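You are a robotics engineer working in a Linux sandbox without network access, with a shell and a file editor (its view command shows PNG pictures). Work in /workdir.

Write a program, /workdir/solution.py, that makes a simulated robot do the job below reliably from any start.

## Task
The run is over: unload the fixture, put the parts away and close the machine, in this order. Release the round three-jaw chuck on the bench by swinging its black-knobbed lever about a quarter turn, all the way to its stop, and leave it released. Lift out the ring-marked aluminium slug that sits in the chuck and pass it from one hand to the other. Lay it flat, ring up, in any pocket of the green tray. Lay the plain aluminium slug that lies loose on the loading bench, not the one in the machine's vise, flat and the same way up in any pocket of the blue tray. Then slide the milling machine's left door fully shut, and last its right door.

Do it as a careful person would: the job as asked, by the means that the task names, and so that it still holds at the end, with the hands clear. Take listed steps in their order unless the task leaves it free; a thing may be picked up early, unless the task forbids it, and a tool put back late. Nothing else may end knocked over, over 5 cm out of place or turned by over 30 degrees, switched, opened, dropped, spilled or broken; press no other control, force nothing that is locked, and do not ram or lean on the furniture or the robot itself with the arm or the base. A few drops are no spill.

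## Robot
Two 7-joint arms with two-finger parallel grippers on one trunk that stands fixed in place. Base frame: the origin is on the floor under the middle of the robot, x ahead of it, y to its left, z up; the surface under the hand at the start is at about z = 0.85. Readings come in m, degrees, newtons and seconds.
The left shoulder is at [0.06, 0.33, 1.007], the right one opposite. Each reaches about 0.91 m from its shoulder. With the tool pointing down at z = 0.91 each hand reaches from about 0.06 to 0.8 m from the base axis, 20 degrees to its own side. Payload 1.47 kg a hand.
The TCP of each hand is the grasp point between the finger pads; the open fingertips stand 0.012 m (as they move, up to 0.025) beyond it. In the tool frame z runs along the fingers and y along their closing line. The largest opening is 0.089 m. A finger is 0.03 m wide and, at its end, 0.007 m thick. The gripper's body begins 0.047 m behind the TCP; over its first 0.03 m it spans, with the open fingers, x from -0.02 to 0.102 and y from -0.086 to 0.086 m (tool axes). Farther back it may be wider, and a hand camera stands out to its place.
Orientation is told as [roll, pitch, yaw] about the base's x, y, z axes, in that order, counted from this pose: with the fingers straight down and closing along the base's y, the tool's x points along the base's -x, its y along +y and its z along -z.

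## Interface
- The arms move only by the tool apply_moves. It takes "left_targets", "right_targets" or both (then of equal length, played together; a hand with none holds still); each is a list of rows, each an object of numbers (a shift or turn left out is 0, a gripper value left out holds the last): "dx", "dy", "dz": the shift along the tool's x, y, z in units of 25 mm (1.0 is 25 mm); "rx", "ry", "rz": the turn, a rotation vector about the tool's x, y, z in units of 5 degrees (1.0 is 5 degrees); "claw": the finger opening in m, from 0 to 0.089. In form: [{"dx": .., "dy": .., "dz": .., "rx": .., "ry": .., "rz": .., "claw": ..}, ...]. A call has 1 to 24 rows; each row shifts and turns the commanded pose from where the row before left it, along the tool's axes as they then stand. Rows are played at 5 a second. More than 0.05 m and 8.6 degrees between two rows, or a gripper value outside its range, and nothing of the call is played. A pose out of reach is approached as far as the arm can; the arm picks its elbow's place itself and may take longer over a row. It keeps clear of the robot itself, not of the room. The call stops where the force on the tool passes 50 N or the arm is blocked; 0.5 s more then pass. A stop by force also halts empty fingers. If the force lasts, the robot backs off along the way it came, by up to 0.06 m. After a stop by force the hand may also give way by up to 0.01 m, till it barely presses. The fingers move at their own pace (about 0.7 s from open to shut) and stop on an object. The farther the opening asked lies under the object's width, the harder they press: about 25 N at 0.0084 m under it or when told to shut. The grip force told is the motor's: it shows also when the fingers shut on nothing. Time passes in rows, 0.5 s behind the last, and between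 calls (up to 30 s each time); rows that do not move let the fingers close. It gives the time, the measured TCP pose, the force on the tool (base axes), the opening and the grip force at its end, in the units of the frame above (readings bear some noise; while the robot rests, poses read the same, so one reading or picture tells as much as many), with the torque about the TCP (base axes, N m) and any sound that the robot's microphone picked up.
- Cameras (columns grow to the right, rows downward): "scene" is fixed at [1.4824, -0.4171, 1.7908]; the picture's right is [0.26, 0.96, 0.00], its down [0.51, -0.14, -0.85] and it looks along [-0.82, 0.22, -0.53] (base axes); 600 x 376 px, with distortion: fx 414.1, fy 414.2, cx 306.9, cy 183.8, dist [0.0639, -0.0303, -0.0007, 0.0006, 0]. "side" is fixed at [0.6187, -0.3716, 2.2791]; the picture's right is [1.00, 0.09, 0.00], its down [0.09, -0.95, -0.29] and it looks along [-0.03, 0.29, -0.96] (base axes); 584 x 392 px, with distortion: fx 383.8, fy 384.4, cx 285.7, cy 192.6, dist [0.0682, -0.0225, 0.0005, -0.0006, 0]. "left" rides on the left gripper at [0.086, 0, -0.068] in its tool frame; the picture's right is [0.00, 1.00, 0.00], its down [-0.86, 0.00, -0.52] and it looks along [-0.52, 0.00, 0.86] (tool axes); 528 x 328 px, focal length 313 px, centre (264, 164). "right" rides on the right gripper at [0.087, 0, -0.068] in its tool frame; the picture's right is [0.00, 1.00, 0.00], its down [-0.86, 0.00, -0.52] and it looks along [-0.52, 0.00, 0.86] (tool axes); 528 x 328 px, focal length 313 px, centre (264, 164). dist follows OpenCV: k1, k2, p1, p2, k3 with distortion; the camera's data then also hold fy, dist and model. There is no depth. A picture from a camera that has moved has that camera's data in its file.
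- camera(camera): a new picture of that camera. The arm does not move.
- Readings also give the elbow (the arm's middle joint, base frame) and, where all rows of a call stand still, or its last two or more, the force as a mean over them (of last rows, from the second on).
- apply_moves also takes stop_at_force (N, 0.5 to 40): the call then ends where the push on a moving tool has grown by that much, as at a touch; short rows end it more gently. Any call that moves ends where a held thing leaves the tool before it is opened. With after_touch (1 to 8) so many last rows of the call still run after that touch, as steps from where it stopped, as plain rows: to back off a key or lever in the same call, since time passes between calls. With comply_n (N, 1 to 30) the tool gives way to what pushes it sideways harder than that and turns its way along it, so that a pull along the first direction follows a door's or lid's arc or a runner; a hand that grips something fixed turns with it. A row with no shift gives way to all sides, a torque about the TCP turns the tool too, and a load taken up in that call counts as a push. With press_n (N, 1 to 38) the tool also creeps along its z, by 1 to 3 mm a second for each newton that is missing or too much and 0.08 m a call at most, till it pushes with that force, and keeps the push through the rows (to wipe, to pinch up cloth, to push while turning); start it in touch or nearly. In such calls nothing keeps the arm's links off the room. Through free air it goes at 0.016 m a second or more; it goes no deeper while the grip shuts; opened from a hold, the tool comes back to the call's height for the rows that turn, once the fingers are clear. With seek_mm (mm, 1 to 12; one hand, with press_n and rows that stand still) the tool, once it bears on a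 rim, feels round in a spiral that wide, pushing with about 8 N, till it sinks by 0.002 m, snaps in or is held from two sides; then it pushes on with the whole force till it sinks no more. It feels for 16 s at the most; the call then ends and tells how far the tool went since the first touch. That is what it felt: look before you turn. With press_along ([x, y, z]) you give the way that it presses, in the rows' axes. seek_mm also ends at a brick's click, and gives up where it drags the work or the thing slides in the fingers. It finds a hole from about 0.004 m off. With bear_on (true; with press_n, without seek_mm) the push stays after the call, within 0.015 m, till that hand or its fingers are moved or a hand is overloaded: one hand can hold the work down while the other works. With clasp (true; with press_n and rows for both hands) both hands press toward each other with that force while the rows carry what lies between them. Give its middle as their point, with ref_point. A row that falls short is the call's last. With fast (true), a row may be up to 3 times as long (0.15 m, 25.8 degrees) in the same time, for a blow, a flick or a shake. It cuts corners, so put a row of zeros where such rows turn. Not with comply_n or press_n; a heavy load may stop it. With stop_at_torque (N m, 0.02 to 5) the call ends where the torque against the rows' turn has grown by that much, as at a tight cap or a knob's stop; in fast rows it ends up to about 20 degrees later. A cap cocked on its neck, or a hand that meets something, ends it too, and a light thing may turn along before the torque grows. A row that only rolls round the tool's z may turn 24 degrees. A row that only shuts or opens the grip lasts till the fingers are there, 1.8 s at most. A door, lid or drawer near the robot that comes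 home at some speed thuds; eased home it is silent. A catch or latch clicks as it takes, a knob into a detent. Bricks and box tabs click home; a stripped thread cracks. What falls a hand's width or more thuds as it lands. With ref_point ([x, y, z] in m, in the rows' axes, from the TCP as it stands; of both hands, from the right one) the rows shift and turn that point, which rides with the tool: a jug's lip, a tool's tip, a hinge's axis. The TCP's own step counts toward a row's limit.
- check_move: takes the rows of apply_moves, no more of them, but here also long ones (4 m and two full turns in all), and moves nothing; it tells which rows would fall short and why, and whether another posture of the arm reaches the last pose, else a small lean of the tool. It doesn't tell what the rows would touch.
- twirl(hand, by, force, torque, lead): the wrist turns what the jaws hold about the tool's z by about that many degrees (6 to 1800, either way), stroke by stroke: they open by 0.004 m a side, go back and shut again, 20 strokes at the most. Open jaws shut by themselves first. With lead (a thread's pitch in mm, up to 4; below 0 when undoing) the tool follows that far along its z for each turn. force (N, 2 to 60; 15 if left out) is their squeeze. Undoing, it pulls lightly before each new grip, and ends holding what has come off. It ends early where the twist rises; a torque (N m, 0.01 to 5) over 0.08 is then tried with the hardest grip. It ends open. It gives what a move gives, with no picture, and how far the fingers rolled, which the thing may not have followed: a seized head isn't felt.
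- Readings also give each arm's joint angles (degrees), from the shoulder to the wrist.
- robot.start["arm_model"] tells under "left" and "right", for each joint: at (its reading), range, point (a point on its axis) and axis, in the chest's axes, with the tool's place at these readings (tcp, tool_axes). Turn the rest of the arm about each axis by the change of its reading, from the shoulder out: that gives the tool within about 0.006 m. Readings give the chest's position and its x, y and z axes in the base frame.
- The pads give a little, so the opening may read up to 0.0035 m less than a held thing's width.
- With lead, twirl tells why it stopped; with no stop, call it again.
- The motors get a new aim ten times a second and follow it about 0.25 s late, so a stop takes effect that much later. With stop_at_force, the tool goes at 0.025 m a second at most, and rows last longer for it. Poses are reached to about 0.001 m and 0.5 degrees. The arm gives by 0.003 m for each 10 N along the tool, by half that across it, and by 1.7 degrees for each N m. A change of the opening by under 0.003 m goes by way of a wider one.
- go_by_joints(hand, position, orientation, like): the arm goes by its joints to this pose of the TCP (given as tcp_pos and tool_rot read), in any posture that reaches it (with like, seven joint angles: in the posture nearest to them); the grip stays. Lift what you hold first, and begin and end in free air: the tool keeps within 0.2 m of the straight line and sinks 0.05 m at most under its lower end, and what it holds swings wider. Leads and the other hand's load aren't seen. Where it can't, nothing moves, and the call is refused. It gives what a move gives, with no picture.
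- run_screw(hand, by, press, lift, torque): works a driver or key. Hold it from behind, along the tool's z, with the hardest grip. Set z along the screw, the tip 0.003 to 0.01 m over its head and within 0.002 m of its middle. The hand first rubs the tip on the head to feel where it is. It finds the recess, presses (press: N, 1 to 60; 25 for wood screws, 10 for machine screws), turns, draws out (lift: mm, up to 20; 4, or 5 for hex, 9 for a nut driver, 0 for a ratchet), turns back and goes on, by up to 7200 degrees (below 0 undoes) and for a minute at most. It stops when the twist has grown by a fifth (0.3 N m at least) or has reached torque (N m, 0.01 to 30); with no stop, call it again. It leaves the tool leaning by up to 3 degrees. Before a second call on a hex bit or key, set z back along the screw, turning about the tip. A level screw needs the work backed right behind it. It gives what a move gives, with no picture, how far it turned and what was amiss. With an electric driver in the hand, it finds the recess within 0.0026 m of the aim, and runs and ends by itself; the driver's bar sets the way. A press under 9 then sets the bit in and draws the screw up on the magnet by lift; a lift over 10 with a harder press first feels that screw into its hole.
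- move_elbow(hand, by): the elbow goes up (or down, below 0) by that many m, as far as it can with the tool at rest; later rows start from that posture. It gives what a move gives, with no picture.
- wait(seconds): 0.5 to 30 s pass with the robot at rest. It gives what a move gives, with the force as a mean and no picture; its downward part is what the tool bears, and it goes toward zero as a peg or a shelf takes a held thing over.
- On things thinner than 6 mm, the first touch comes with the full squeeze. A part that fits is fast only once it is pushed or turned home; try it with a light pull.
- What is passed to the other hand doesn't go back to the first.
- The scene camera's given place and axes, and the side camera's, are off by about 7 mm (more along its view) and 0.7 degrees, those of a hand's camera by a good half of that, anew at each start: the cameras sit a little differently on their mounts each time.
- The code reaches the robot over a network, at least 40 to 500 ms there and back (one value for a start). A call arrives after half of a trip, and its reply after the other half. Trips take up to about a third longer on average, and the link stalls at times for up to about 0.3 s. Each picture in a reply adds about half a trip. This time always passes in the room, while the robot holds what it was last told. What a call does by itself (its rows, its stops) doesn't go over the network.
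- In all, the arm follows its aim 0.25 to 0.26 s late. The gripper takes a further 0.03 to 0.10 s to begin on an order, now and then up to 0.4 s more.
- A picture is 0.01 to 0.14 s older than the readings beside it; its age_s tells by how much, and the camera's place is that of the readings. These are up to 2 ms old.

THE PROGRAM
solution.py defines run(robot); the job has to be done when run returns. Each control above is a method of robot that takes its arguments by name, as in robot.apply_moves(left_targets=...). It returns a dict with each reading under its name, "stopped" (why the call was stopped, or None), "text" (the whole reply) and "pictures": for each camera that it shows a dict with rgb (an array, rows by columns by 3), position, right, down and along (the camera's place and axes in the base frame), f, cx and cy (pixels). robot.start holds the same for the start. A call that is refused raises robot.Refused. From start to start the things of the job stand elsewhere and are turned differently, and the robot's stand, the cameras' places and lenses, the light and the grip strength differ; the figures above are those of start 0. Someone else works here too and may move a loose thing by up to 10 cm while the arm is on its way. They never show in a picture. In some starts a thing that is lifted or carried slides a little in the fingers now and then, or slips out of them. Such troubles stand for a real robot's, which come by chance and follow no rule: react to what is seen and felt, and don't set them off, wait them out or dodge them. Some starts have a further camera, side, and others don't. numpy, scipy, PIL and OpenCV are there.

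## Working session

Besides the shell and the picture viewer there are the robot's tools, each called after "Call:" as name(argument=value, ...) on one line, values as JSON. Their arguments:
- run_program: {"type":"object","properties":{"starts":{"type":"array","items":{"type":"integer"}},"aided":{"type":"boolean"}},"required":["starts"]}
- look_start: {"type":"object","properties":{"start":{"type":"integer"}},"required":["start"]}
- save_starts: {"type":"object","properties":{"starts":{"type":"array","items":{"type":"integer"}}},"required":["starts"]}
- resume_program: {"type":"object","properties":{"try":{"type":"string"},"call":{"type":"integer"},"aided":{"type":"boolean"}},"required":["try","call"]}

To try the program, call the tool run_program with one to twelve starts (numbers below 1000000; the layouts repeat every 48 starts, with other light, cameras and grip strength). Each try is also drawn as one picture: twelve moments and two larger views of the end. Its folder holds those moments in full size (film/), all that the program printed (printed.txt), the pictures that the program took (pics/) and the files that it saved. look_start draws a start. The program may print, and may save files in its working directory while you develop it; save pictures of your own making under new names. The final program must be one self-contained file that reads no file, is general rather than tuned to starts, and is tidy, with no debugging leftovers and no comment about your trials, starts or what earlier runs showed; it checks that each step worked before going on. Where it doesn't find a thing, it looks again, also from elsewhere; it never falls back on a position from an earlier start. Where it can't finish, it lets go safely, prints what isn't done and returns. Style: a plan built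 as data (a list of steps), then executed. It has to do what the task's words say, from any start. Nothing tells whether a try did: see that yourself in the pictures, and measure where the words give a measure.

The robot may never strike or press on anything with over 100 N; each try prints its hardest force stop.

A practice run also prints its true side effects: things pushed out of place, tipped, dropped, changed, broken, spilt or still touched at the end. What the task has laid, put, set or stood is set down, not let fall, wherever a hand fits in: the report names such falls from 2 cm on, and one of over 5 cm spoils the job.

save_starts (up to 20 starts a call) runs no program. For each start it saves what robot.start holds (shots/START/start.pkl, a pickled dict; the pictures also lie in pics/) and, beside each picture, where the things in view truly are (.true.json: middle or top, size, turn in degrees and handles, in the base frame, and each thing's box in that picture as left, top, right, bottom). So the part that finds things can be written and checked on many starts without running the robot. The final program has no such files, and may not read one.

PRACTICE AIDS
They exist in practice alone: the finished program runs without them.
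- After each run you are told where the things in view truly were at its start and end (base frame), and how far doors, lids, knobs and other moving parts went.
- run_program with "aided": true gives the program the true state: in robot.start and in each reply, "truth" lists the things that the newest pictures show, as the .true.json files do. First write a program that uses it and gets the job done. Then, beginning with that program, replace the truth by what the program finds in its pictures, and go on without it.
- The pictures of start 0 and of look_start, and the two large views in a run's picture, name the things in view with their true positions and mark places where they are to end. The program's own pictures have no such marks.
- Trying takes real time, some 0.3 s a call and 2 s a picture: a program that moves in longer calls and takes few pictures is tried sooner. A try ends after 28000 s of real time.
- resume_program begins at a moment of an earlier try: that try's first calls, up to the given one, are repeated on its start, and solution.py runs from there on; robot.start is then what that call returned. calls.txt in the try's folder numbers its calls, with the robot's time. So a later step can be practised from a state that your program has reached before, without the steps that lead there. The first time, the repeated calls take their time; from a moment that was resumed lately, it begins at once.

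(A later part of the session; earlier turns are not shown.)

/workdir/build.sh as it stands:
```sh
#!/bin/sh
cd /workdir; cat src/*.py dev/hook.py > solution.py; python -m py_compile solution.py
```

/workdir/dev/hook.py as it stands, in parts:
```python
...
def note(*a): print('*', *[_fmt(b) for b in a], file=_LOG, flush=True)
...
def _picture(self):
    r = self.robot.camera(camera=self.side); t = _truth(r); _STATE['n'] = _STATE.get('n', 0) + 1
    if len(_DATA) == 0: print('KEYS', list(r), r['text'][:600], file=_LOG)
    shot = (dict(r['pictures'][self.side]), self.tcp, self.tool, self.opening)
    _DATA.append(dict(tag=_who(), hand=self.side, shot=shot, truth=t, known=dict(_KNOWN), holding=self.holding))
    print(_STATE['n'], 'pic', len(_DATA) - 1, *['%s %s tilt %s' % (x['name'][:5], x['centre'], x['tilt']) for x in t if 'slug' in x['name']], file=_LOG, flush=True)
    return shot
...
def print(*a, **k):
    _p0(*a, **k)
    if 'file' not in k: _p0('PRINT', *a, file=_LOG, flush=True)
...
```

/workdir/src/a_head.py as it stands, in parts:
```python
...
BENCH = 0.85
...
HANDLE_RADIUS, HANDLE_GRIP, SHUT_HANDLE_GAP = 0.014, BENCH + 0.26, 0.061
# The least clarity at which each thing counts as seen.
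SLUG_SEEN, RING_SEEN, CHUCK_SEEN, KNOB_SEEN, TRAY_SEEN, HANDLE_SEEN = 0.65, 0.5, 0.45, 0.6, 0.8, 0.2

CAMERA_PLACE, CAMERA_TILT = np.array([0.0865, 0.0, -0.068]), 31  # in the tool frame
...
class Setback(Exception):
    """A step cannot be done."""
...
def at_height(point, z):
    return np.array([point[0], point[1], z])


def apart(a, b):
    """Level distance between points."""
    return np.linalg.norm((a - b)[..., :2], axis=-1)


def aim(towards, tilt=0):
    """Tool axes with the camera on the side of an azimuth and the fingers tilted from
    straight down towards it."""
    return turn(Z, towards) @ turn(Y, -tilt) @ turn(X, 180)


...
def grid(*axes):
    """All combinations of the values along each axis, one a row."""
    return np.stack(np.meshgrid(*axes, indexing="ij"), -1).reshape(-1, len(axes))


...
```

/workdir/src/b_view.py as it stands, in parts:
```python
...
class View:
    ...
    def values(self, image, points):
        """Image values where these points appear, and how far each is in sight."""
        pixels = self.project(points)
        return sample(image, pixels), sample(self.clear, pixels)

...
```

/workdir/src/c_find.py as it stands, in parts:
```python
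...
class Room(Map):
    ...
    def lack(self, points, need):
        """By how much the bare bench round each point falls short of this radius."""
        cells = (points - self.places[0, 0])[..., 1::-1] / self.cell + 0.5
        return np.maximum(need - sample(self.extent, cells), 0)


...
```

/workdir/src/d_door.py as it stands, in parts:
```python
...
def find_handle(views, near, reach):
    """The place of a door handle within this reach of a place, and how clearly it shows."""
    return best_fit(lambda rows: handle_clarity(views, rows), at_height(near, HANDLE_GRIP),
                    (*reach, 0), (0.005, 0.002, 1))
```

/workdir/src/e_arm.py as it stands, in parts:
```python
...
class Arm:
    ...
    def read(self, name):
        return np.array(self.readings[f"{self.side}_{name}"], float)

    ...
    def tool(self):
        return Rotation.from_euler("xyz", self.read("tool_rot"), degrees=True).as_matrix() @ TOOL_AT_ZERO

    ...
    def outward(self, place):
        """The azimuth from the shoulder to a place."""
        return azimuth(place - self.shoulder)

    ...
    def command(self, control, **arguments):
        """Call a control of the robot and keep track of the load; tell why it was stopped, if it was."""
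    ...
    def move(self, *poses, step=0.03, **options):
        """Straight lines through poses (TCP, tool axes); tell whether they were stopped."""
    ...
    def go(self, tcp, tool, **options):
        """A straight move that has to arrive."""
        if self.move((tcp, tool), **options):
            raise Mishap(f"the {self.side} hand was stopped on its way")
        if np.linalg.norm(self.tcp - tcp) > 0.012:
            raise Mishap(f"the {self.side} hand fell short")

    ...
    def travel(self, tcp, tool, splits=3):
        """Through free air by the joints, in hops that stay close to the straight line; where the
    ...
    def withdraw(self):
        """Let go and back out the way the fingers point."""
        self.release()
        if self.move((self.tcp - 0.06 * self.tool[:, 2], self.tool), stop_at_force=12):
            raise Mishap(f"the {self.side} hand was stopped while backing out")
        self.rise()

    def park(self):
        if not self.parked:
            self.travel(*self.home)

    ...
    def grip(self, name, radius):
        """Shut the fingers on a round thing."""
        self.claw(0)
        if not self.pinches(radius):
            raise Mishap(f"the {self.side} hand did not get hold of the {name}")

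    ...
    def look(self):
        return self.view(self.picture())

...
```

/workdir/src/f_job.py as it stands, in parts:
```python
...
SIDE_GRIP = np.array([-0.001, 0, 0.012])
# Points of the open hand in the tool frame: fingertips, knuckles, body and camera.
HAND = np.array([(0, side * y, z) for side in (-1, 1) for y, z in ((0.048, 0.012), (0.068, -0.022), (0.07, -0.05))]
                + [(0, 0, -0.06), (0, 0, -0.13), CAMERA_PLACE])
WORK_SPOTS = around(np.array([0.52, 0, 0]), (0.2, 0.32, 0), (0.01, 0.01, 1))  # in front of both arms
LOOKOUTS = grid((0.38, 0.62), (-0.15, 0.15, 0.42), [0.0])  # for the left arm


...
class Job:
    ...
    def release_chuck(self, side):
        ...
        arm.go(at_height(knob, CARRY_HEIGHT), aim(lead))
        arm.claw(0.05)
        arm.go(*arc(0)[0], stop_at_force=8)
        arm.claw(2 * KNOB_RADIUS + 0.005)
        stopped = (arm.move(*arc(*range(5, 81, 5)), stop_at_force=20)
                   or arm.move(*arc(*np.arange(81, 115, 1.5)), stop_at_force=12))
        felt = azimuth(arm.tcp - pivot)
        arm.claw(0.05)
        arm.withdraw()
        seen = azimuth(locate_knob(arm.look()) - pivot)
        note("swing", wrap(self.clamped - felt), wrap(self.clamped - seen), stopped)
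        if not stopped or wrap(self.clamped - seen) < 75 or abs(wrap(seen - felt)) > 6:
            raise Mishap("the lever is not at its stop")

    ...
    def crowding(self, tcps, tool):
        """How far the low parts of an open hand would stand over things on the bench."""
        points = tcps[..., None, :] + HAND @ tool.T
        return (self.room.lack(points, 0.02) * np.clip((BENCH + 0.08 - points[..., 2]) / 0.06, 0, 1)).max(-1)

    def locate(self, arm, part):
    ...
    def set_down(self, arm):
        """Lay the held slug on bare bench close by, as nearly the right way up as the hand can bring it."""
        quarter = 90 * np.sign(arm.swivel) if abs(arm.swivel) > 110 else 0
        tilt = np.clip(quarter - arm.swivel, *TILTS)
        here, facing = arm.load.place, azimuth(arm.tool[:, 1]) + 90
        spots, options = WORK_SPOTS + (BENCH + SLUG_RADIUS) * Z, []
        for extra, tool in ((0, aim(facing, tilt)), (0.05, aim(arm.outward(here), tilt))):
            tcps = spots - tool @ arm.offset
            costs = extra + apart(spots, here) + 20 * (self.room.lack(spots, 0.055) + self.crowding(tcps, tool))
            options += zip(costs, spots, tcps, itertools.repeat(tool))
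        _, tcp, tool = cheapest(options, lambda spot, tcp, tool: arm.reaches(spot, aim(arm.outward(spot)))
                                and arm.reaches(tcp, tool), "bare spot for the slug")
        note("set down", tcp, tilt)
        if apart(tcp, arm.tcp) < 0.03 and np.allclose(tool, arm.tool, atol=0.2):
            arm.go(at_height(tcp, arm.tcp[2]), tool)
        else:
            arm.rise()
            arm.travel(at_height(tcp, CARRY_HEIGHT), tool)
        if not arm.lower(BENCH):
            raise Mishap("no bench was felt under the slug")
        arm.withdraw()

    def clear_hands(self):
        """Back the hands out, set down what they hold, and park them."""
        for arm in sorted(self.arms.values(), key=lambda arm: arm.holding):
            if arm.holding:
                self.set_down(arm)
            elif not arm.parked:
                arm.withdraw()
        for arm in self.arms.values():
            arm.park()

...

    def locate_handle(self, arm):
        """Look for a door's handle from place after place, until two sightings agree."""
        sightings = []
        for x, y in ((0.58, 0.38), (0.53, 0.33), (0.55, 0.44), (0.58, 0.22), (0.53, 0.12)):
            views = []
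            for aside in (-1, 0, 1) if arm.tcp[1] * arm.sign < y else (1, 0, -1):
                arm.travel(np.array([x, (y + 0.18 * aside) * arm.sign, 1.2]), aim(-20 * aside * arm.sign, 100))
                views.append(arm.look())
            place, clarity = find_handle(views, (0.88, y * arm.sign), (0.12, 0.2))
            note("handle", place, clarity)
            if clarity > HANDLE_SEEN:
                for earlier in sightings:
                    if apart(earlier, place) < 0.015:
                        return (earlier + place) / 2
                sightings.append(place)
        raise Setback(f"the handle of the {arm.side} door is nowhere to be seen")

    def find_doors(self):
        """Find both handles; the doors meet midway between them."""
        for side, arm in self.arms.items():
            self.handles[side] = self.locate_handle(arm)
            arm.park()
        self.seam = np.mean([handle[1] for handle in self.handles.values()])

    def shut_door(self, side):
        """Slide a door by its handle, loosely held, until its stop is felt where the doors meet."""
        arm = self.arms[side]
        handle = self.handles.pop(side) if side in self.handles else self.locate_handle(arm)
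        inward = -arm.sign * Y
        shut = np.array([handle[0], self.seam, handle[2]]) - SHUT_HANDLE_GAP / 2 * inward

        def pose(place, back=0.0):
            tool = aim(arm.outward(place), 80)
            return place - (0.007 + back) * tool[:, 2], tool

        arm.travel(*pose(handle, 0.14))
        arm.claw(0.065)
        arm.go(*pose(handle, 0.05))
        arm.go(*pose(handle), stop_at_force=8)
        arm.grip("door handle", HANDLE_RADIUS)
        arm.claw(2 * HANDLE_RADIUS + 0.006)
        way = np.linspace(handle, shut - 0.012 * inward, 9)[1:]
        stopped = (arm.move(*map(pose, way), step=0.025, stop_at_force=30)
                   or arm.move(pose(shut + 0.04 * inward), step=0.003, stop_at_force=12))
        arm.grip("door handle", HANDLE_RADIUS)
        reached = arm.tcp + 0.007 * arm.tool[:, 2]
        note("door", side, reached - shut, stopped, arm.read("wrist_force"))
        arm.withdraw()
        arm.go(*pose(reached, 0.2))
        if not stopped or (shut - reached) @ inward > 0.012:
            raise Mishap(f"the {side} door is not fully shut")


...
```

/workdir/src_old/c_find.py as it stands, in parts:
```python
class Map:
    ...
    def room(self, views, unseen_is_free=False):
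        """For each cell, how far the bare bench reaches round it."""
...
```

```bash
cd /workdir && cat > dev/ed.py <<'EOF'
def sub(path, old, new):
    path = '/workdir/' + path
    s = open(path).read()
    assert s.count(old) == 1, (path, s.count(old), old)
    open(path, 'w').write(s.replace(old, new))
def between(path, a, b, new):
    path = '/workdir/' + path
    s = open(path).read()
    i = s.index(a); j = s.index(b, i)
    open(path, 'w').write(s[:i] + new + s[j:])
EOF
python - <<'EOF'
from dev.ed import *
sub('dev/hook.py', '''    if len(_DATA) == 0: print('KEYS', list(r), r['text'][:600], file=_LOG)
''', '')
sub('src/a_head.py', '0.65, 0.5, 0.45, 0.6, 0.8, 0.2', '0.65, 0.5, 0.45, 0.6, 0.8, 0.28')
between('src/f_job.py', '# Points of the open hand', 'WORK_SPOTS', '''# The open hand as discs across the tool's z (x, y, z, radius): fingertips, knuckles, body and wrist.
HAND = np.array([(0, side * y, z, radius) for side in (-1, 1)
                 for y, z, radius in ((0.048, 0.012, 0.015), (0.068, -0.022, 0.015), (0.06, -0.05, 0.025))]
                + [(0, 0, z, 0.045) for z in (-0.08, -0.13, -0.18, -0.23)] + [(*CAMERA_PLACE, 0.025)])
''')
sub('src/f_job.py', '''        points = tcps[..., None, :] + HAND @ tool.T
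        return (self.room.lack(points, 0.02) * np.clip((BENCH + 0.08 - points[..., 2]) / 0.06, 0, 1)).max(-1)
''', '''        points, radii = tcps[..., None, :] + HAND[:, :3] @ tool.T, HAND[:, 3]
        heights = points[..., 2] - radii * np.hypot(*tool[:2, 2]) - BENCH
        return (self.room.lack(points, radii + 0.005) * np.clip((0.08 - heights) / 0.06, 0, 1)).max(-1)
''')
sub('src/f_job.py', '(0.05, aim(arm.outward(here), tilt))', '(0.5, aim(arm.outward(here), tilt))')
sub('src/f_job.py', '+ 20 * (self.room.lack(spots, 0.055)', '+ 10 * (self.room.lack(spots, 0.055)')
sub('src/f_job.py', '''                arm.withdraw()
        for arm in self.arms.values():
            arm.park()
''', '''                arm.withdraw()
            arm.park()
''')
sub('src/f_job.py', '"""Back the hands out, set down what they hold, and park them."""', '"""Park the hands, an empty one first; what they hold is set down."""')
between('src/f_job.py', '    def locate_handle', '    def find_doors', '''    def locate_handle(self, arm):
        """Look for a door's handle from place after place, until two sightings agree."""
        sightings = []
        for x, y in DOOR_LOOKOUTS:
            poses = [(np.array([x, (y + 0.18 * aside) * arm.sign, 1.2]), aim(-20 * aside * arm.sign, 100))
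                     for aside in (-1, 0, 1)]
            views = []
            for pose in poses:
                arm.go(*pose, step=0.04)
                views.append(arm.look())
            arm.go(*poses[0], step=0.04)
            place, clarity = find_handle(views, (0.88, y * arm.sign), (0.12, 0.2))
            note("handle", place, clarity)
            if clarity > HANDLE_SEEN and (self.seam is None or (place[1] - self.seam) * arm.sign > 0):
                for earlier in sightings:
                    if apart(earlier, place) < 0.015:
                        arm.park()
                        return (earlier + place) / 2
                sightings.append(place)
        raise Setback(f"the handle of the {arm.side} door is nowhere to be seen")

''')
sub('src/f_job.py', '''        for side, arm in self.arms.items():
            self.handles[side] = self.locate_handle(arm)
            arm.park()
''', '''        self.handles = {side: self.locate_handle(arm) for side, arm in self.arms.items()}
''')
sub('src/f_job.py', '''LOOKOUTS = grid((0.38, 0.62), (-0.15, 0.15, 0.42), [0.0])  # for the left arm
''', '''# Places to look from, for the left arm; the right arm mirrors them.
LOOKOUTS = grid((0.38, 0.62), (-0.15, 0.15, 0.42), [0.0])
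DOOR_LOOKOUTS = ((0.58, 0.38), (0.53, 0.33), (0.55, 0.44), (0.58, 0.22), (0.54, 0.14), (0.58, 0.1))
''')
sub('src/f_job.py', '''        arm.travel(*pose(handle, 0.14))
''', '''        arm.travel(*pose(handle, 0.14))
        arm.command("move_elbow", hand=side, by=0.3)
''')
between('src/f_job.py', '        way = np.linspace(handle, shut', '        note("door"', '''        way = np.linspace(handle, shut - 0.012 * inward, 5)[1:]
        stopped = (any(arm.move(pose(place), step=0.025, stop_at_force=30) for place in way)
                   or arm.move(pose(shut + 0.04 * inward), step=0.003, stop_at_force=12))
        arm.grip("door handle", HANDLE_RADIUS)
        reached = self.handles[side] = at_height(arm.tcp + 0.007 * arm.tool[:, 2], HANDLE_GRIP)
''')
EOF
./build.sh; sed -n '/def shut_door/,/^PLAN/p' src/f_job.py
```

```text
    def shut_door(self, side):
        """Slide a door by its handle, loosely held, until its stop is felt where the doors meet."""
        arm = self.arms[side]
        handle = self.handles.pop(side) if side in self.handles else self.locate_handle(arm)
        inward = -arm.sign * Y
        shut = np.array([handle[0], self.seam, handle[2]]) - SHUT_HANDLE_GAP / 2 * inward

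        def pose(place, back=0.0):
            tool = aim(arm.outward(place), 80)
            return place - (0.007 + back) * tool[:, 2], tool

        arm.travel(*pose(handle, 0.14))
        arm.command("move_elbow", hand=side, by=0.3)
        arm.claw(0.065)
        arm.go(*pose(handle, 0.05))
        arm.go(*pose(handle), stop_at_force=8)
        arm.grip("door handle", HANDLE_RADIUS)
        arm.claw(2 * HANDLE_RADIUS + 0.006)
        way = np.linspace(handle, shut - 0.012 * inward, 5)[1:]
        stopped = (any(arm.move(pose(place), step=0.025, stop_at_force=30) for place in way)
                   or arm.move(pose(shut + 0.04 * inward), step=0.003, stop_at_force=12))
        arm.grip("door handle", HANDLE_RADIUS)
        reached = self.handles[side] = at_height(arm.tcp + 0.007 * arm.tool[:, 2], HANDLE_GRIP)
        note("door", side, reached - shut, stopped, arm.read("wrist_force"))
        arm.withdraw()
        arm.go(*pose(reached, 0.2))
        if not stopped or (shut - reached) @ inward > 0.012:
            raise Mishap(f"the {side} door is not fully shut")


PLAN = [
```

Call:
run_program(starts=[16,33,22,36,37,44], aided=true)

```text
start 16: the program ran to its end; ended at 369 s after 189 calls; force stops 0; side effects: none; picture: runs/015_start16/film.png
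truly, at the start (base frame, m): chuck lever middle [0.539, 0.401, 0.896], turned to 90.3 degrees (shut 0.0, open 100.0); ring-marked aluminium slug middle [0.64, 0.46, 0.918], turned -90.0 degrees; done tray top [0.354, -0.118, 0.855], turned -83.0 degrees; round aluminium slug middle [0.53, 0.362, 0.865], turned 113.0 degrees; raw tray top [0.328, 0.269, 0.855], turned 130.0 degrees; left sliding door middle [0.969, 0.641, 1.372], slid to 0.353 (shut 0.0, open 0.353); right sliding door middle [0.969, -0.476, 1.372], slid to 0.353 (shut 0.0, open 0.353)
truly, at the end (base frame, m): chuck lever middle [0.582, 0.561, 0.896], turned to -0.0 degrees (shut 0.0, open 100.0); ring-marked aluminium slug middle [0.383, -0.039, 0.87], turned -79.0 degrees; done tray top [0.354, -0.118, 0.855], turned -83.0 degrees; round aluminium slug middle [0.404, 0.236, 0.87], turned 84.0 degrees; raw tray top [0.328, 0.269, 0.855], turned 130.0 degrees; left sliding door middle [0.969, 0.288, 1.372], slid to 0.0 (shut 0.0, open 0.353); right sliding door middle [0.969, -0.123, 1.372], slid to 0.0 (shut 0.0, open 0.353); blue parts tray middle [0.328, 0.269, 0.859], turned 130.0 degrees; right chuck jaw middle [0.614, 0.415, 0.911], slid to -0.0 (shut 0.0, open 0.01); ink pad middle [0.525, -0.26, 0.856], turned -93.0 degrees; oilstone middle [0.555, 0.25, 0.862], turned -15.0 degrees; inspection stamp middle [0.525, -0.15, 0.885], turned -85.0 degrees; left chuck jaw middle [0.614, 0.505, 0.911], slid to -0.0 (shut 0.0, open 0.01); green parts tray middle [0.354, -0.118, 0.859], turned -83.0 degrees; chip brush middle [0.61, -0.23, 0.858], turned 88.0 degrees
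truly, parts that move: chuck lever turns from 0 (shut) to 100 (open) degrees: 90.3 at the start, -0 to 90.3 on the way, -0 at the end; left sliding door slides from 0 (shut) to 353 (open) mm: 353 at the start, -0 to 353 on the way, 0 at the end; right sliding door slides from 0 (shut) to 353 (open) mm: 353 at the start, -0 to 353 on the way, 0 at the end; right chuck jaw slides from 0 (shut) to 10 (open) mm: 7.9 at the start, -0 to 7.9 on the way, -0 at the end; left chuck jaw slides from 0 (shut) to 10 (open) mm: 7.9 at the start, -0 to 7.9 on the way, -0 at the end; rear chuck jaw slides from 0 (shut) to 10 (open) mm: 7.9 at the start, -0 to 7.9 on the way, -0 at the end; gauge plunger knob slides from 0 (shut) to 15 (open) mm: -0 at the start, -0 to -0 on the way, -0 at the end; turn plus button slides from 0 (shut) to 4 (open) mm: -0 at the start, -0 to -0 on the way, -0 at the end
The job is done.

start 33: the program ran to its end; ended at 364 s after 182 calls; force stops 0; side effects: none; picture: runs/015_start33/film.png
truly, at the start (base frame, m): chuck lever middle [0.539, 0.401, 0.896], turned to 90.3 degrees (shut 0.0, open 100.0); ring-marked aluminium slug middle [0.64, 0.46, 0.918], turned -90.0 degrees; done tray top [0.336, -0.164, 0.855], turned -29.0 degrees; round aluminium slug middle [0.501, 0.598, 0.865], turned -60.0 degrees; raw tray top [0.342, 0.215, 0.855], turned 97.0 degrees; left sliding door middle [0.969, 0.641, 1.372], slid to 0.353 (shut 0.0, open 0.353); right sliding door middle [0.969, -0.476, 1.372], slid to 0.353 (shut 0.0, open 0.353); green parts tray middle [0.336, -0.164, 0.859], turned -29.0 degrees; ink pad middle [0.525, -0.26, 0.856], turned -93.0 degrees; inspection stamp middle [0.525, -0.15, 0.885],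 turned -85.0 degrees
truly, at the end (base frame, m): chuck lever middle [0.582, 0.561, 0.896], turned to -0.0 degrees (shut 0.0, open 100.0); ring-marked aluminium slug middle [0.353, -0.13, 0.87], turned -164.0 degrees; done tray top [0.336, -0.164, 0.855], turned -29.0 degrees; round aluminium slug middle [0.369, 0.294, 0.87], turned -98.0 degrees; raw tray top [0.342, 0.215, 0.855], turned 97.0 degrees; left sliding door middle [0.969, 0.288, 1.372], slid to -0.0 (shut 0.0, open 0.353); right sliding door middle [0.969, -0.123, 1.372], slid to 0.0 (shut 0.0, open 0.353); blue parts tray middle [0.342, 0.215, 0.859], turned 97.0 degrees; right chuck jaw middle [0.614, 0.415, 0.911], slid to -0.0 (shut 0.0, open 0.01); ink pad middle [0.525, -0.26, 0.856], turned -93.0 degrees; green parts tray middle [0.336, -0.164, 0.859], turned -29.0 degrees; oilstone middle [0.555, 0.25, 0.862], turned -15.0 degrees; inspection stamp middle [0.525, -0.15, 0.885], turned -85.0 degrees; left chuck jaw middle [0.614, 0.505, 0.911], slid to -0.0 (shut 0.0, open 0.01)
truly, parts that move: chuck lever turns from 0 (shut) to 100 (open) degrees: 90.3 at the start, -0 to 90.3 on the way, -0 at the end; left sliding door slides from 0 (shut) to 353 (open) mm: 353 at the start, -0 to 353 on the way, -0 at the end; right sliding door slides from 0 (shut) to 353 (open) mm: 353 at the start, -0 to 353 on the way, 0 at the end; right chuck jaw slides from 0 (shut) to 10 (open) mm: 7.9 at the start, -0 to 7.9 on the way, -0 at the end; left chuck jaw slides from 0 (shut) to 10 (open) mm: 7.9 at the start, -0 to 7.9 on the way, -0 at the end; rear chuck jaw slides from 0 (shut) to 10 (open) mm: 7.9 at the start, -0 to 7.9 on the way, -0 at the end; gauge plunger knob slides from 0 (shut) to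 15 (open) mm: -0 at the start, -0 to -0 on the way, -0 at the end; air valve lever turns from 0 (shut) to 90 (open) degrees: 90 at the start, 90 to 90 on the way, 90 at the end
The job is done.

start 22: the program ran to its end; ended at 356 s after 183 calls; force stops 0; side effects: none; picture: runs/015_start22/film.png
truly, at the start (base frame, m): chuck lever middle [0.539, 0.401, 0.896], turned to 90.3 degrees (shut 0.0, open 100.0); ring-marked aluminium slug middle [0.64, 0.46, 0.918], turned -90.0 degrees; done tray top [0.349, -0.202, 0.855], turned -77.0 degrees; round aluminium slug middle [0.363, 0.608, 0.865], turned -68.0 degrees; raw tray top [0.365, 0.272, 0.855], turned 173.0 degrees; left sliding door middle [0.969, 0.641, 1.372], slid to 0.353 (shut 0.0, open 0.353); right sliding door middle [0.969, -0.476, 1.372], slid to 0.353 (shut 0.0, open 0.353); green parts tray middle [0.349, -0.202, 0.859], turned -77.0 degrees; ink pad middle [0.525, -0.26, 0.856], turned -93.0 degrees; inspection stamp middle [0.525, -0.15, 0.885], turned -85.0 degrees
truly, at the end (base frame, m): chuck lever middle [0.582, 0.561, 0.896], turned to -0.0 degrees (shut 0.0, open 100.0); ring-marked aluminium slug middle [0.368, -0.122, 0.87], turned -81.0 degrees; done tray top [0.349, -0.202, 0.855], turned -77.0 degrees; round aluminium slug middle [0.3, 0.319, 0.87], turned -113.0 degrees; raw tray top [0.365, 0.272, 0.855], turned 173.0 degrees; left sliding door middle [0.969, 0.288, 1.372], slid to -0.0 (shut 0.0, open 0.353); right sliding door middle [0.969, -0.123, 1.372], slid to 0.0 (shut 0.0, open 0.353); blue parts tray middle [0.365, 0.272, 0.859], turned 173.0 degrees; green parts tray middle [0.349, -0.202, 0.859], turned -77.0 degrees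; right chuck jaw middle [0.614, 0.415, 0.911], slid to -0.0 (shut 0.0, open 0.01); ink pad middle [0.525, -0.26, 0.856], turned -93.0 degrees; oilstone middle [0.555, 0.25, 0.862], turned -15.0 degrees; inspection stamp middle [0.525, -0.15, 0.885], turned -85.0 degrees; left chuck jaw middle [0.614, 0.505, 0.911], slid to -0.0 (shut 0.0, open 0.01)
truly, parts that move: chuck lever turns from 0 (shut) to 100 (open) degrees: 90.3 at the start, -0 to 90.3 on the way, -0 at the end; left sliding door slides from 0 (shut) to 353 (open) mm: 353 at the start, -0 to 353 on the way, -0 at the end; right sliding door slides from 0 (shut) to 353 (open) mm: 353 at the start, -0 to 353 on the way, 0 at the end; right chuck jaw slides from 0 (shut) to 10 (open) mm: 7.9 at the start, -0 to 7.9 on the way, -0 at the end; left chuck jaw slides from 0 (shut) to 10 (open) mm: 7.9 at the start, -0 to 7.9 on the way, -0 at the end; rear chuck jaw slides from 0 (shut) to 10 (open) mm: 7.9 at the start, -0 to 7.9 on the way, -0 at the end; air valve lever turns from 0 (shut) to 90 (open) degrees: 90 at the start, 90 to 90 on the way, 90 at the end; gauge plunger knob slides from 0 (shut) to 15 (open) mm: -0 at the start, -0 to -0 on the way, -0 at the end
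The job is done.

start 36: the program ran to its end; ended at 370 s after 194 calls; force stops 0; side effects: none; picture: runs/015_start36/film.png
truly, at the start (base frame, m): chuck lever middle [0.539, 0.401, 0.896], turned to 90.3 degrees (shut 0.0, open 100.0); ring-marked aluminium slug middle [0.64, 0.46, 0.918], turned -90.0 degrees; done tray top [0.364, -0.231, 0.855], turned 77.0 degrees; round aluminium slug middle [0.296, 0.568, 0.865], turned -108.0 degrees; raw tray top [0.337, 0.129, 0.855], turned -42.0 degrees; left sliding door middle [0.969, 0.641, 1.372], slid to 0.353 (shut 0.0, open 0.353); right sliding door middle [0.969, -0.477, 1.372], slid to 0.353 (shut 0.0, open 0.353)
truly, at the end (base frame, m): chuck lever middle [0.582, 0.561, 0.896], turned to -0.0 degrees (shut 0.0, open 100.0); ring-marked aluminium slug middle [0.418, -0.167, 0.87], turned -85.0 degrees; done tray top [0.364, -0.231, 0.855], turned 77.0 degrees; round aluminium slug middle [0.308, 0.206, 0.87], turned -175.0 degrees; raw tray top [0.337, 0.129, 0.855], turned -42.0 degrees; left sliding door middle [0.969, 0.288, 1.372], slid to -0.0 (shut 0.0, open 0.353); right sliding door middle [0.969, -0.124, 1.372], slid to 0.0 (shut 0.0, open 0.353); green parts tray middle [0.364, -0.231, 0.859], turned 77.0 degrees; right chuck jaw middle [0.614, 0.415, 0.911], slid to -0.0 (shut 0.0, open 0.01); ink pad middle [0.525, -0.26, 0.856], turned -93.0 degrees; oilstone middle [0.555, 0.25, 0.862], turned -15.0 degrees; inspection stamp middle [0.525, -0.15, 0.885], turned -85.0 degrees; blue parts tray middle [0.337, 0.129, 0.859], turned -42.0 degrees; left chuck jaw middle [0.614, 0.505, 0.911], slid to -0.0 (shut 0.0, open 0.01); chip brush middle [0.61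, -0.23, 0.858], turned 88.0 degrees
truly, parts that move: chuck lever turns from 0 (shut) to 100 (open) degrees: 90.3 at the start, -0 to 90.3 on the way, -0 at the end; left sliding door slides from 0 (shut) to 353 (open) mm: 353 at the start, -0 to 353 on the way, -0 at the end; right sliding door slides from 0 (shut) to 353 (open) mm: 353 at the start, -0 to 353 on the way, 0 at the end; right chuck jaw slides from 0 (shut) to 10 (open) mm: 7.9 at the start, -0 to 7.9 on the way, -0 at the end; left chuck jaw slides from 0 (shut) to 10 (open) mm: 7.9 at the start, -0 to 7.9 on the way, -0 at the end; rear chuck jaw slides from 0 (shut) to 10 (open) mm: 7.9 at the start, -0 to 7.9 on the way, -0 at the end; gauge plunger knob slides from 0 (shut) to 15 (open) mm: -0 at the start, -0 to -0 on the way, -0 at the end; cycle start button slides from 0 (shut) to 4 (open) mm: -0 at the start, -0 to -0 on the way, -0 at the end
The job is done.

start 37: the program ran to its end; ended at 454 s after 242 calls; force stops 0; side effects: none; picture: runs/015_start37/film.png
truly, at the start (base frame, m): chuck lever middle [0.539, 0.351, 0.896], turned to 90.3 degrees (shut 0.0, open 100.0); ring-marked aluminium slug middle [0.64, 0.41, 0.918], turned -90.0 degrees; done tray top [0.321, -0.295, 0.855], turned 19.0 degrees; round aluminium slug middle [0.469, 0.373, 0.865], turned 163.0 degrees; raw tray top [0.345, -0.024, 0.855], turned 176.0 degrees; left sliding door middle [0.969, 0.591, 1.372], slid to 0.353 (shut 0.0, open 0.353); right sliding door middle [0.969, -0.526, 1.372], slid to 0.353 (shut 0.0, open 0.353)
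truly, at the end (base frame, m): chuck lever middle [0.582, 0.511, 0.896], turned to -0.0 degrees (shut 0.0, open 100.0); ring-marked aluminium slug middle [0.38, -0.235, 0.87], turned -147.0 degrees; done tray top [0.321, -0.295, 0.855], turned 19.0 degrees; round aluminium slug middle [0.424, 0.01, 0.87], turned 113.0 degrees; raw tray top [0.346, -0.021, 0.855], turned 176.0 degrees; left sliding door middle [0.969, 0.238, 1.372], slid to 0.0 (shut 0.0, open 0.353); right sliding door middle [0.969, -0.173, 1.372], slid to -0.0 (shut 0.0, open 0.353); green parts tray middle [0.321, -0.295, 0.859], turned 19.0 degrees; right chuck jaw middle [0.614, 0.365, 0.911], slid to -0.0 (shut 0.0, open 0.01); ink pad middle [0.525, -0.31, 0.856], turned -93.0 degrees; inspection stamp middle [0.525, -0.2, 0.885], turned -85.0 degrees; left chuck jaw middle [0.614, 0.455, 0.911], slid to -0.0 (shut 0.0, open 0.01); oilstone middle [0.555, 0.2, 0.862], turned -15.0 degrees; chip brush middle [0.61, -0.28, 0.858], turned 88.0 degrees
truly, parts that move: chuck lever turns from 0 (shut) to 100 (open) degrees: 90.3 at the start, -0 to 90.3 on the way, -0 at the end; left sliding door slides from 0 (shut) to 353 (open) mm: 353 at the start, -0 to 353 on the way, 0 at the end; right sliding door slides from 0 (shut) to 353 (open) mm: 353 at the start, -0 to 353 on the way, -0 at the end; right chuck jaw slides from 0 (shut) to 10 (open) mm: 7.9 at the start, -0 to 7.9 on the way, -0 at the end; left chuck jaw slides from 0 (shut) to 10 (open) mm: 7.9 at the start, -0 to 7.9 on the way, -0 at the end; rear chuck jaw slides from 0 (shut) to 10 (open) mm: 7.9 at the start, -0 to 7.9 on the way, -0 at the end; gauge plunger knob slides from 0 (shut) to 15 (open) mm: -0 at the start,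 -0 to -0 on the way, -0 at the end; tool drawer slides from 0 (shut) to 380 (open) mm: 0 at the start, 0 to 0 on the way, 0 at the end
Trying again: the right hand fell short.
Trying again: the right hand fell short.
Trying again: the right hand fell short.
Trying again: the right hand did not get hold of the ring-marked slug.
The job is done.

start 44: the program ran to its end; ended at 456 s after 241 calls; force stops 0; side effects: none; picture: runs/015_start44/film.png
truly, at the start (base frame, m): chuck lever middle [0.539, 0.251, 0.896], turned to 90.3 degrees (shut 0.0, open 100.0); ring-marked aluminium slug middle [0.64, 0.31, 0.918], turned -90.0 degrees; done tray top [0.312, -0.4, 0.855], turned -112.0 degrees; round aluminium slug middle [0.437, 0.326, 0.865], turned 149.0 degrees; raw tray top [0.396, -0.128, 0.855], turned -88.0 degrees; left sliding door middle [0.969, 0.491, 1.372], slid to 0.353 (shut 0.0, open 0.353); right sliding door middle [0.969, -0.627, 1.372], slid to 0.353 (shut 0.0, open 0.353)
truly, at the end (base frame, m): chuck lever middle [0.582, 0.411, 0.896], turned to -0.0 degrees (shut 0.0, open 100.0); ring-marked aluminium slug middle [0.375, -0.346, 0.87], turned -63.0 degrees; done tray top [0.312, -0.4, 0.855], turned -112.0 degrees; round aluminium slug middle [0.432, -0.054, 0.87], turned 104.0 degrees; raw tray top [0.396, -0.128, 0.855], turned -88.0 degrees; left sliding door middle [0.969, 0.138, 1.372], slid to -0.0 (shut 0.0, open 0.353); right sliding door middle [0.969, -0.274, 1.372], slid to -0.0 (shut 0.0, open 0.353); green parts tray middle [0.312, -0.4, 0.859], turned -112.0 degrees; inspection stamp middle [0.525, -0.3, 0.885], turned -85.0 degrees; left chuck jaw middle [0.614, 0.355, 0.911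], slid to -0.0 (shut 0.0, open 0.01); right chuck jaw middle [0.614, 0.265, 0.911], slid to -0.0 (shut 0.0, open 0.01); ink pad middle [0.525, -0.41, 0.856], turned -93.0 degrees; blue parts tray middle [0.396, -0.128, 0.859], turned -88.0 degrees; chip brush middle [0.61, -0.38, 0.858], turned 88.0 degrees; rear chuck jaw middle [0.692, 0.31, 0.911], slid to -0.0 (shut 0.0, open 0.01)
truly, parts that move: chuck lever turns from 0 (shut) to 100 (open) degrees: 90.3 at the start, -0 to 90.3 on the way, -0 at the end; left sliding door slides from 0 (shut) to 353 (open) mm: 353 at the start, -0 to 353 on the way, -0 at the end; right sliding door slides from 0 (shut) to 353 (open) mm: 353 at the start, -0 to 353 on the way, -0 at the end; left chuck jaw slides from 0 (shut) to 10 (open) mm: 7.9 at the start, -0 to 7.9 on the way, -0 at the end; right chuck jaw slides from 0 (shut) to 10 (open) mm: 7.9 at the start, -0 to 7.9 on the way, -0 at the end; rear chuck jaw slides from 0 (shut) to 10 (open) mm: 7.9 at the start, -0 to 7.9 on the way, -0 at the end; gauge plunger knob slides from 0 (shut) to 15 (open) mm: -0 at the start, -0 to -0 on the way, -0 at the end; air valve lever turns from 0 (shut) to 90 (open) degrees: 90 at the start, 90 to 90 on the way, 90 at the end
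Trying again: the left hand fell short.
Trying again: the ring-marked slug left the left hand.
The job is done.
```

```bash
cd /workdir && cat > ctx.sh <<'EOF'
#!/bin/sh
# ctx.sh run pattern before after [max]
grep -E -B${3:-6} -A${4:-3} -m${5:-1} "$2" runs/$1/log.txt | sed -e 's/stopped in row/SIR/; s/the force on the tool changed.*/TOUCH/; s/travel</t</g; s/<genexpr><//g; s/ring- /R/; s/round /P/; s/, / /g; s/  */ /g' | cut -c1-${W:-150}
EOF
chmod +x ctx.sh; ./ctx.sh 015_start37 'PRINT Trying' 9 4 4; echo; ./ctx.sh 015_start44 'PRINT Trying' 8 6 2; ./ctx.sh 015_start37 'MOVED raw|MOVED blue' 8 1 1
```

```text
62 t<t<look_down<look_dow r t 123.8 [ 0.3282 -0.0309 1.067 ] F [0.0 -1.0 0.3] w 0.088 q [50 -37 1 144 -11 43 23] 
63 t<t<look_down<look_dow r t 125.7 [0.3737 0.2381 1.0667] F [0.2 -0.1 0.5] w 0.088 q [57 11 3 98 0 38 0] 
64 pic 13 R[0.388 0.267 0.865] tilt 0 P[0.469 0.373 0.865] tilt 0
* search ring-marked slug ([0.2092 0.3121 0.9337] [ 0.4507 -0.2592 0.8542] 0.850)
65 t<look_down<look_down<searc r t 128.6 [0.2018 0.2734 1.0667] F [-0.6 0.1 0.7] w 0.088 q [74 5 2 106 0 37 0] 
66 pic 14 R[0.388 0.267 0.865] tilt 0 P[0.469 0.373 0.865] tilt 0
* search again ring-marked slug ([0.3832 0.2688 0.8708] [0. 0. 1.] 1.127)
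67 t<locate<take<stow r t 128.6 [0.2018 0.2734 1.0667] F [-0.6 0.1 0.7] w 0.088 q [74 5 2 106 0 37 0] 
68 go<t<locate<take< r t 132.4 [0.3208 0.2713 1.0103] F [-0.7 -0.1 -0.3] w 0.088 q [66 28 0 74 1 66 -1] 
PRINT Trying again: the right hand fell short.
69 withdraw<clear_hands<c r t 135.5 [0.3168 0.2609 1.0679] F [-0.1 0.5 0.8] w 0.088 q [66 26 0 67 1 75 -1] 
70 t<t<park<clear_hands<c r t 137.4 [ 0.3432 -0.0397 1.1438] F [0.0 0.1 0.5] w 0.088 q [49 -28 0 121 -8 67 17] 
71 t<t<park<clear_hands<c r t 139.3 [ 0.3697 -0.3406 1.22 ] F [0.4 0.0 0.2] w 0.088 q [-2 -51 0 126 1 73 -3] 
72 t<look_down<look_down<searc r t 140.9 [ 0.2827 -0.2993 1.0667] F [-1.0 0.8 0.2] w 0.088 q [7 -83 0 161 0 71 0] 
--
74 t<t<look_down<look_dow r t 143.7 [ 0.323 -0.032 1.0665] F [0.5 0.1 0.6] w 0.088 q [50 -38 1 145 -11 43 23] 
75 t<t<look_down<look_dow r t 145.7 [0.3646 0.2349 1.0661] F [0.6 0.7 -0.1] w 0.088 q [58 9 3 100 0 38 0] 
76 pic 16 R[0.388 0.267 0.865] tilt 0 P[0.469 0.373 0.865] tilt 0
* search ring-marked slug ([0.2032 0.299 0.9344] [ 0.3788 -0.3952 0.8368] 0.911)
77 t<look_down<look_down<searc r t 148.6 [0.196 0.2611 1.0669] F [-0.3 0.1 -0.5] w 0.088 q [65 3 12 109 0 36 0] 
78 pic 17 R[0.388 0.267 0.865] tilt 0 P[0.469 0.373 0.865] tilt 0
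* search again ring-marked slug ([0.3817 0.2688 0.873 ] [0. 0. 1.] 1.020)
79 t<locate<take<stow r t 148.6 [0.196 0.2611 1.0669] F [-0.3 0.1 -0.5] w 0.088 q [65 3 12 109 0 36 0] 
80 go<t<locate<take< r t 152.2 [0.3215 0.2657 1.0116] F [-0.7 0.3 0.3] w 0.088 q [60 28 7 74 -2 68 1] 
PRINT Trying again: the right hand fell short.
81 withdraw<clear_hands<c r t 155.5 [0.3184 0.257 1.0701] F [-0.7 0.5 0.2] w 0.088 q [60 27 7 66 -2 77 1] 
82 t<t<park<clear_hands<c r t 158.2 [ 0.3442 -0.0407 1.1445] F [1.3 0.2 -0.3] w 0.088 q [47 -28 1 120 -7 68 17] 
83 t<t<park<clear_hands<c r t 160.1 [ 0.3697 -0.3395 1.2193] F [-0.3 -0.5 0.3] w 0.088 q [-2 -51 0 126 1 73 -2] 
84 t<look_down<look_down<searc r t 161.8 [ 0.2824 -0.2984 1.0669] F [-0.3 -0.7 0.5] w 0.088 q [7 -83 0 161 0 71 0] 
85 pic 18 R[0.388 0.267 0.865] tilt 0 P[0.469 0.373 0.865] tilt 0
* search green tray ([ 0.3215 -0.2937 0. ] 19.130 1.000)
86 t<t<look_down<look_dow r t 165.3 [ 0.323 -0.0325 1.067 ] F [-1.1 0.2 0.0] w 0.088 q [50 -38 1 145 -11 44 23] 
87 t<t<look_down<look_dow r t 167.3 [0.3632 0.2339 1.0671] F [-1.1 0.4 0.5] w 0.088 q [59 9 2 100 0 38 0] 
88 pic 19 R[0.388 0.267 0.865] tilt 0 P[0.469 0.373 0.865] tilt 0
* search ring-marked slug ([0.387 0.268 0.8733] [0. 0. 1.] 0.929)
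89 t<locate<take<stow r t 167.3 [0.3632 0.2339 1.0671] F [-1.1 0.4 0.5] w 0.088 q [59 9 2 100 0 38 0] 
90 go<t<locate<take< r t 170.7 [0.3796 0.2598 1.0085] F [0.4 0.3 0.2] w 0.088 q [62 33 -1 67 0 70 0] 
PRINT Trying again: the right hand fell short.
91 withdraw<clear_hands<c r t 174.4 [0.3768 0.2508 1.0687] F [0.0 -0.8 0.6] w 0.088 q [46 34 26 57 -16 81 7] 
92 t<t<park<clear_hands<c r t 176.5 [ 0.3732 -0.0448 1.1451] F [0.5 -0.1 -0.2] w 0.088 q [44 -24 1 118 -7 67 16] 
93 t<t<park<clear_hands<c r t 179.1 [ 0.3702 -0.3398 1.2203] F [1.1 -0.8 0.2] w 0.088 q [-2 -50 0 126 1 73 -3] 
94 t<look_down<look_down<searc r t 181.4 [ 0.2831 -0.2986 1.067 ] F [-1.6 -0.2 0.1] w 0.088 q [7 -83 0 161 0 71 0] 
--
99 t<locate<take<stow r t 188.6 [0.3798 0.2416 0.985 ] F [0.1 -0.9 0.6] w 0.088 q [60 24 0 86 0 54 0] 
100 pic 22 R[0.388 0.267 0.865] tilt 0 P[0.469 0.373 0.865] tilt 0
* located ring-marked slug ([0.3888 0.2687 0.8699] [0. 0. 1.] 1.030)
* ring 0.994
* grip [0.3888 0.2687 0.8909] 0.000 0.000 0.000
101 t<take<stow r t 188.6 [0.3798 0.2416 0.985 ] F [0.1 -0.9 0.6] w 0.088 q [60 24 0 86 0 54 0] 
102 go<t<take<stow r t 190.9 [0.3859 0.2609 0.9771] F [0.2 -0.2 -0.7] w 0.088 q [61 40 0 57 0 77 0] 
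103 take<stow r t 192.6 [0.3886 0.2631 0.9528] F [0.3 -0.6 0.1] w 0.088 q [60 43 0 57 0 76 0] 
104 claw<grip<take<stow r t 194.1 [0.3886 0.2631 0.953 ] F [0.1 -0.3 -0.4] w 0.0 q [60 43 0 57 0 76 0] 
PRINT Trying again: the right hand did not get hold of the ring-marked slug.
105 claw<release<withdraw<clear_hand r t 195.4 [0.3886 0.2631 0.953 ] F [0.6 -0.5 -0.2] w 0.014 q [60 43 0 57 0 76 0] 
106 withdraw<clear_hands<c r t 196.9 [0.388 0.2613 0.9714] F [-0.1 0.2 -0.4] w 0.014 q [60 42 0 55 0 78 0] 
107 t<t<park<clear_hands<c r t 199.3 [ 0.3786 -0.0398 1.0959] F [0.3 0.4 -0.1] w 0.014 q [45 -21 1 122 -8 64 17] 
108 t<t<park<clear_hands<c r t 201.1 [ 0.3695 -0.3401 1.2205] F [-0.7 -0.6 0.1] w 0.014 q [-2 -51 0 126 1 73 -3] 

* spot [ 0.68 -0.1 0.92] 5.000 0.014
36 t<t<pass_slug l t 70.9 [0.6488 0.1892 0.9778] F [-0.1 -0.4 -2.1] w 0.0582 q [11 30 2 72 0 80 15] 
37 t<t<pass_slug l t 72.5 [0.6531 0.0663 0.9787] F [0.1 0.4 -3.1] w 0.0582 q [21 52 3 35 0 99 29] 
38 t<t<pass_slug r t 74.8 [ 0.5376 -0.2751 1.1052] F [-0.2 -0.4 -0.5] w 0.0888 q [-10 -14 -1 123 54 64 -79] 
39 t<t<t<pass_slug r t 76.5 [ 0.6223 -0.2425 1.0474] F [0.4 0.3 -0.5] w 0.0888 q [-10 17 -2 98 62 82 -103] 
40 t<t<t<pass_slug r t 78.6 [ 0.7061 -0.2102 0.9906] F [-1.2 -0.4 0.0] w 0.0888 q [-12 65 5 35 60 106 -103] 
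41 claw<pass_slug r t 79.6 [ 0.7066 -0.2096 0.9903] F [-0.5 0.9 0.1] w 0.0801 q [-12 65 5 35 60 106 -103] 
42 go<pass_slug l t 82.2 [ 0.674 -0.0219 0.955 ] F [-0.2 -0.1 -2.3] w 0.0582 q [20 62 13 25 7 90 30] 
PRINT Trying again: the left hand fell short.
43 withdraw<clear_hands<c r t 84.5 [ 0.7086 -0.2364 1.0023] F [-0.2 -0.1 -0.9] w 0.0801 q [-14 72 10 21 57 110 -98] 
44 t<t<t<park<clear_ r t 87.0 [ 0.6244 -0.2628 1.0565] F [0.6 -0.3 0.4] w 0.0801 q [-17 17 2 96 60 83 -102] 
45 t<t<t<park<clear_ r t 88.6 [ 0.5391 -0.2881 1.1114] F [0.8 0.6 -0.5] w 0.0801 q [-16 -14 1 122 54 66 -80] 
46 t<t<park<clear_hands<c r t 91.3 [ 0.37 -0.3401 1.22 ] F [0.1 0.4 -0.3] w 0.0801 q [-2 -50 0 126 1 73 -2] 
* set down [0.4467 0.0815 0.8978] -8.000
47 rise<set_down<clear_ha l t 95.9 [ 0.6706 -0.0188 0.9749] F [-0.4 -0.1 -1.2] w 0.0582 q [21 64 13 18 6 95 31] 
--
* located ring-marked slug ([0.4384 0.0811 0.8649] [0. 0. 1.] 1.520)
* ring 0.965
* grip [0.4384 0.0811 0.8859] 0.000 0.000 0.000
65 t<take<pass_slug l t 129.4 [0.4382 0.0812 0.9758] F [0.0 0.5 -0.2] w 0.0877 q [32 -3 1 119 0 63 0] 
66 take<pass_slug l t 133.7 [0.4373 0.0827 0.8866] F [0.2 -0.5 0.2] w 0.0877 q [31 2 1 128 0 49 0] 
67 claw<grip<take<pass_slug l t 135.4 [0.4374 0.0827 0.887 ] F [-0.1 -0.8 -0.4] w 0.0575 q [31 2 1 128 0 49 0] 
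68 go<take<pass_slug l t 137.0 [0.44 0.0817 0.906 ] F [-0.1 -0.7 -2.0] w 0.0575 q [31 1 1 126 0 52 0] 
69 rise<take<pass_slug l t 139.3 [0.4406 0.0808 0.9745] F [-0.4 0.2 -0.7] w 0.0 q [31 -3 2 119 0 63 0] SIR 4 (left hand): the held thing left the tool
PRINT Trying again: the ring-marked slug left the left hand.
70 claw<release<withdraw<clear_hand l t 140.4 [0.4406 0.0808 0.9746] F [-0.2 -0.2 -0.3] w 0.0139 q [31 -3 2 119 0 63 0] 
71 withdraw<clear_hands<c l t 143.4 [0.4421 0.0799 1.0348] F [-0.5 -0.7 -0.5] w 0.0139 q [31 -4 2 110 0 73 0] 
72 t<park<clear_hands<clear_ha l t 145.2 [0.3696 0.3399 1.221 ] F [0.1 -0.5 0.2] w 0.0139 q [-3 -51 0 126 1 73 -2] 
73 t<t<look_down<look_dow l t 146.7 [0.4783 0.1558 1.1444] F [-0.3 0.4 -0.3] w 0.0139 q [23 -27 0 125 -4 50 8] 
74 t<t<look_down<look_dow l t 148.3 [ 0.5874 -0.0281 1.0672] F [0.3 0.3 -0.6] w 0.0139 q [29 9 5 101 -1 38 0] 
75 claw<look_down<look_down<pass_sl l t 149.7 [ 0.5873 -0.0278 1.0672] F [0.2 0.2 0.1] w 0.0883 q [29 9 5 101 -1 38 0] 
53 claw<release<withdraw<set_down<c r t 107.2 [0.3882 0.2616 0.8867] F [-0.8 -0.8 0.3] w 0.0719 q [50 40 2 117 -23 -47 6] 
54 withdraw<set_down<clea r t 110.3 [0.3709 0.2071 0.9083] F [0.7 0.2 0.1] w 0.0719 q [48 31 1 130 -25 -52 6] 
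55 rise<withdraw<set_down r t 111.8 [0.372 0.2068 0.9752] F [0.1 0.1 0.3] w 0.0719 q [45 20 3 131 -30 -43 12] 
56 t<t<t<park<clear_ r t 113.5 [0.3712 0.0699 1.0369] F [-0.2 -0.2 -0.8] w 0.0719 q [39 -13 0 150 -43 -22 37] 
57 t<t<t<park<clear_ r t 115.3 [ 0.3708 -0.0667 1.0978] F [-0.6 -0.5 0.2] w 0.0719 q [40 -47 0 157 2 18 5] 
58 t<t<park<clear_hands<c r t 117.4 [ 0.3701 -0.3405 1.2207] F [0.5 0.2 -0.1] w 0.0719 q [-2 -50 0 126 1 73 -2] 
59 t<look_down<look_down<searc r t 118.9 [ 0.2838 -0.2998 1.0671] F [-0.2 -0.6 -0.2] w 0.0719 q [7 -83 0 161 0 71 0] 
60 claw<look_down<look_down<search< r t 120.0 [ 0.2838 -0.2998 1.067 ] F [0.3 0.7 0.2] w 0.088 q [7 -83 0 161 0 71 0] 
MOVED raw tray [0.345 -0.024 0.855] 176.0 [0.346 -0.021 0.855] 176.0
61 pic 12 R[0.388 0.267 0.865] tilt 0 P[0.469 0.373 0.865] tilt 0
```

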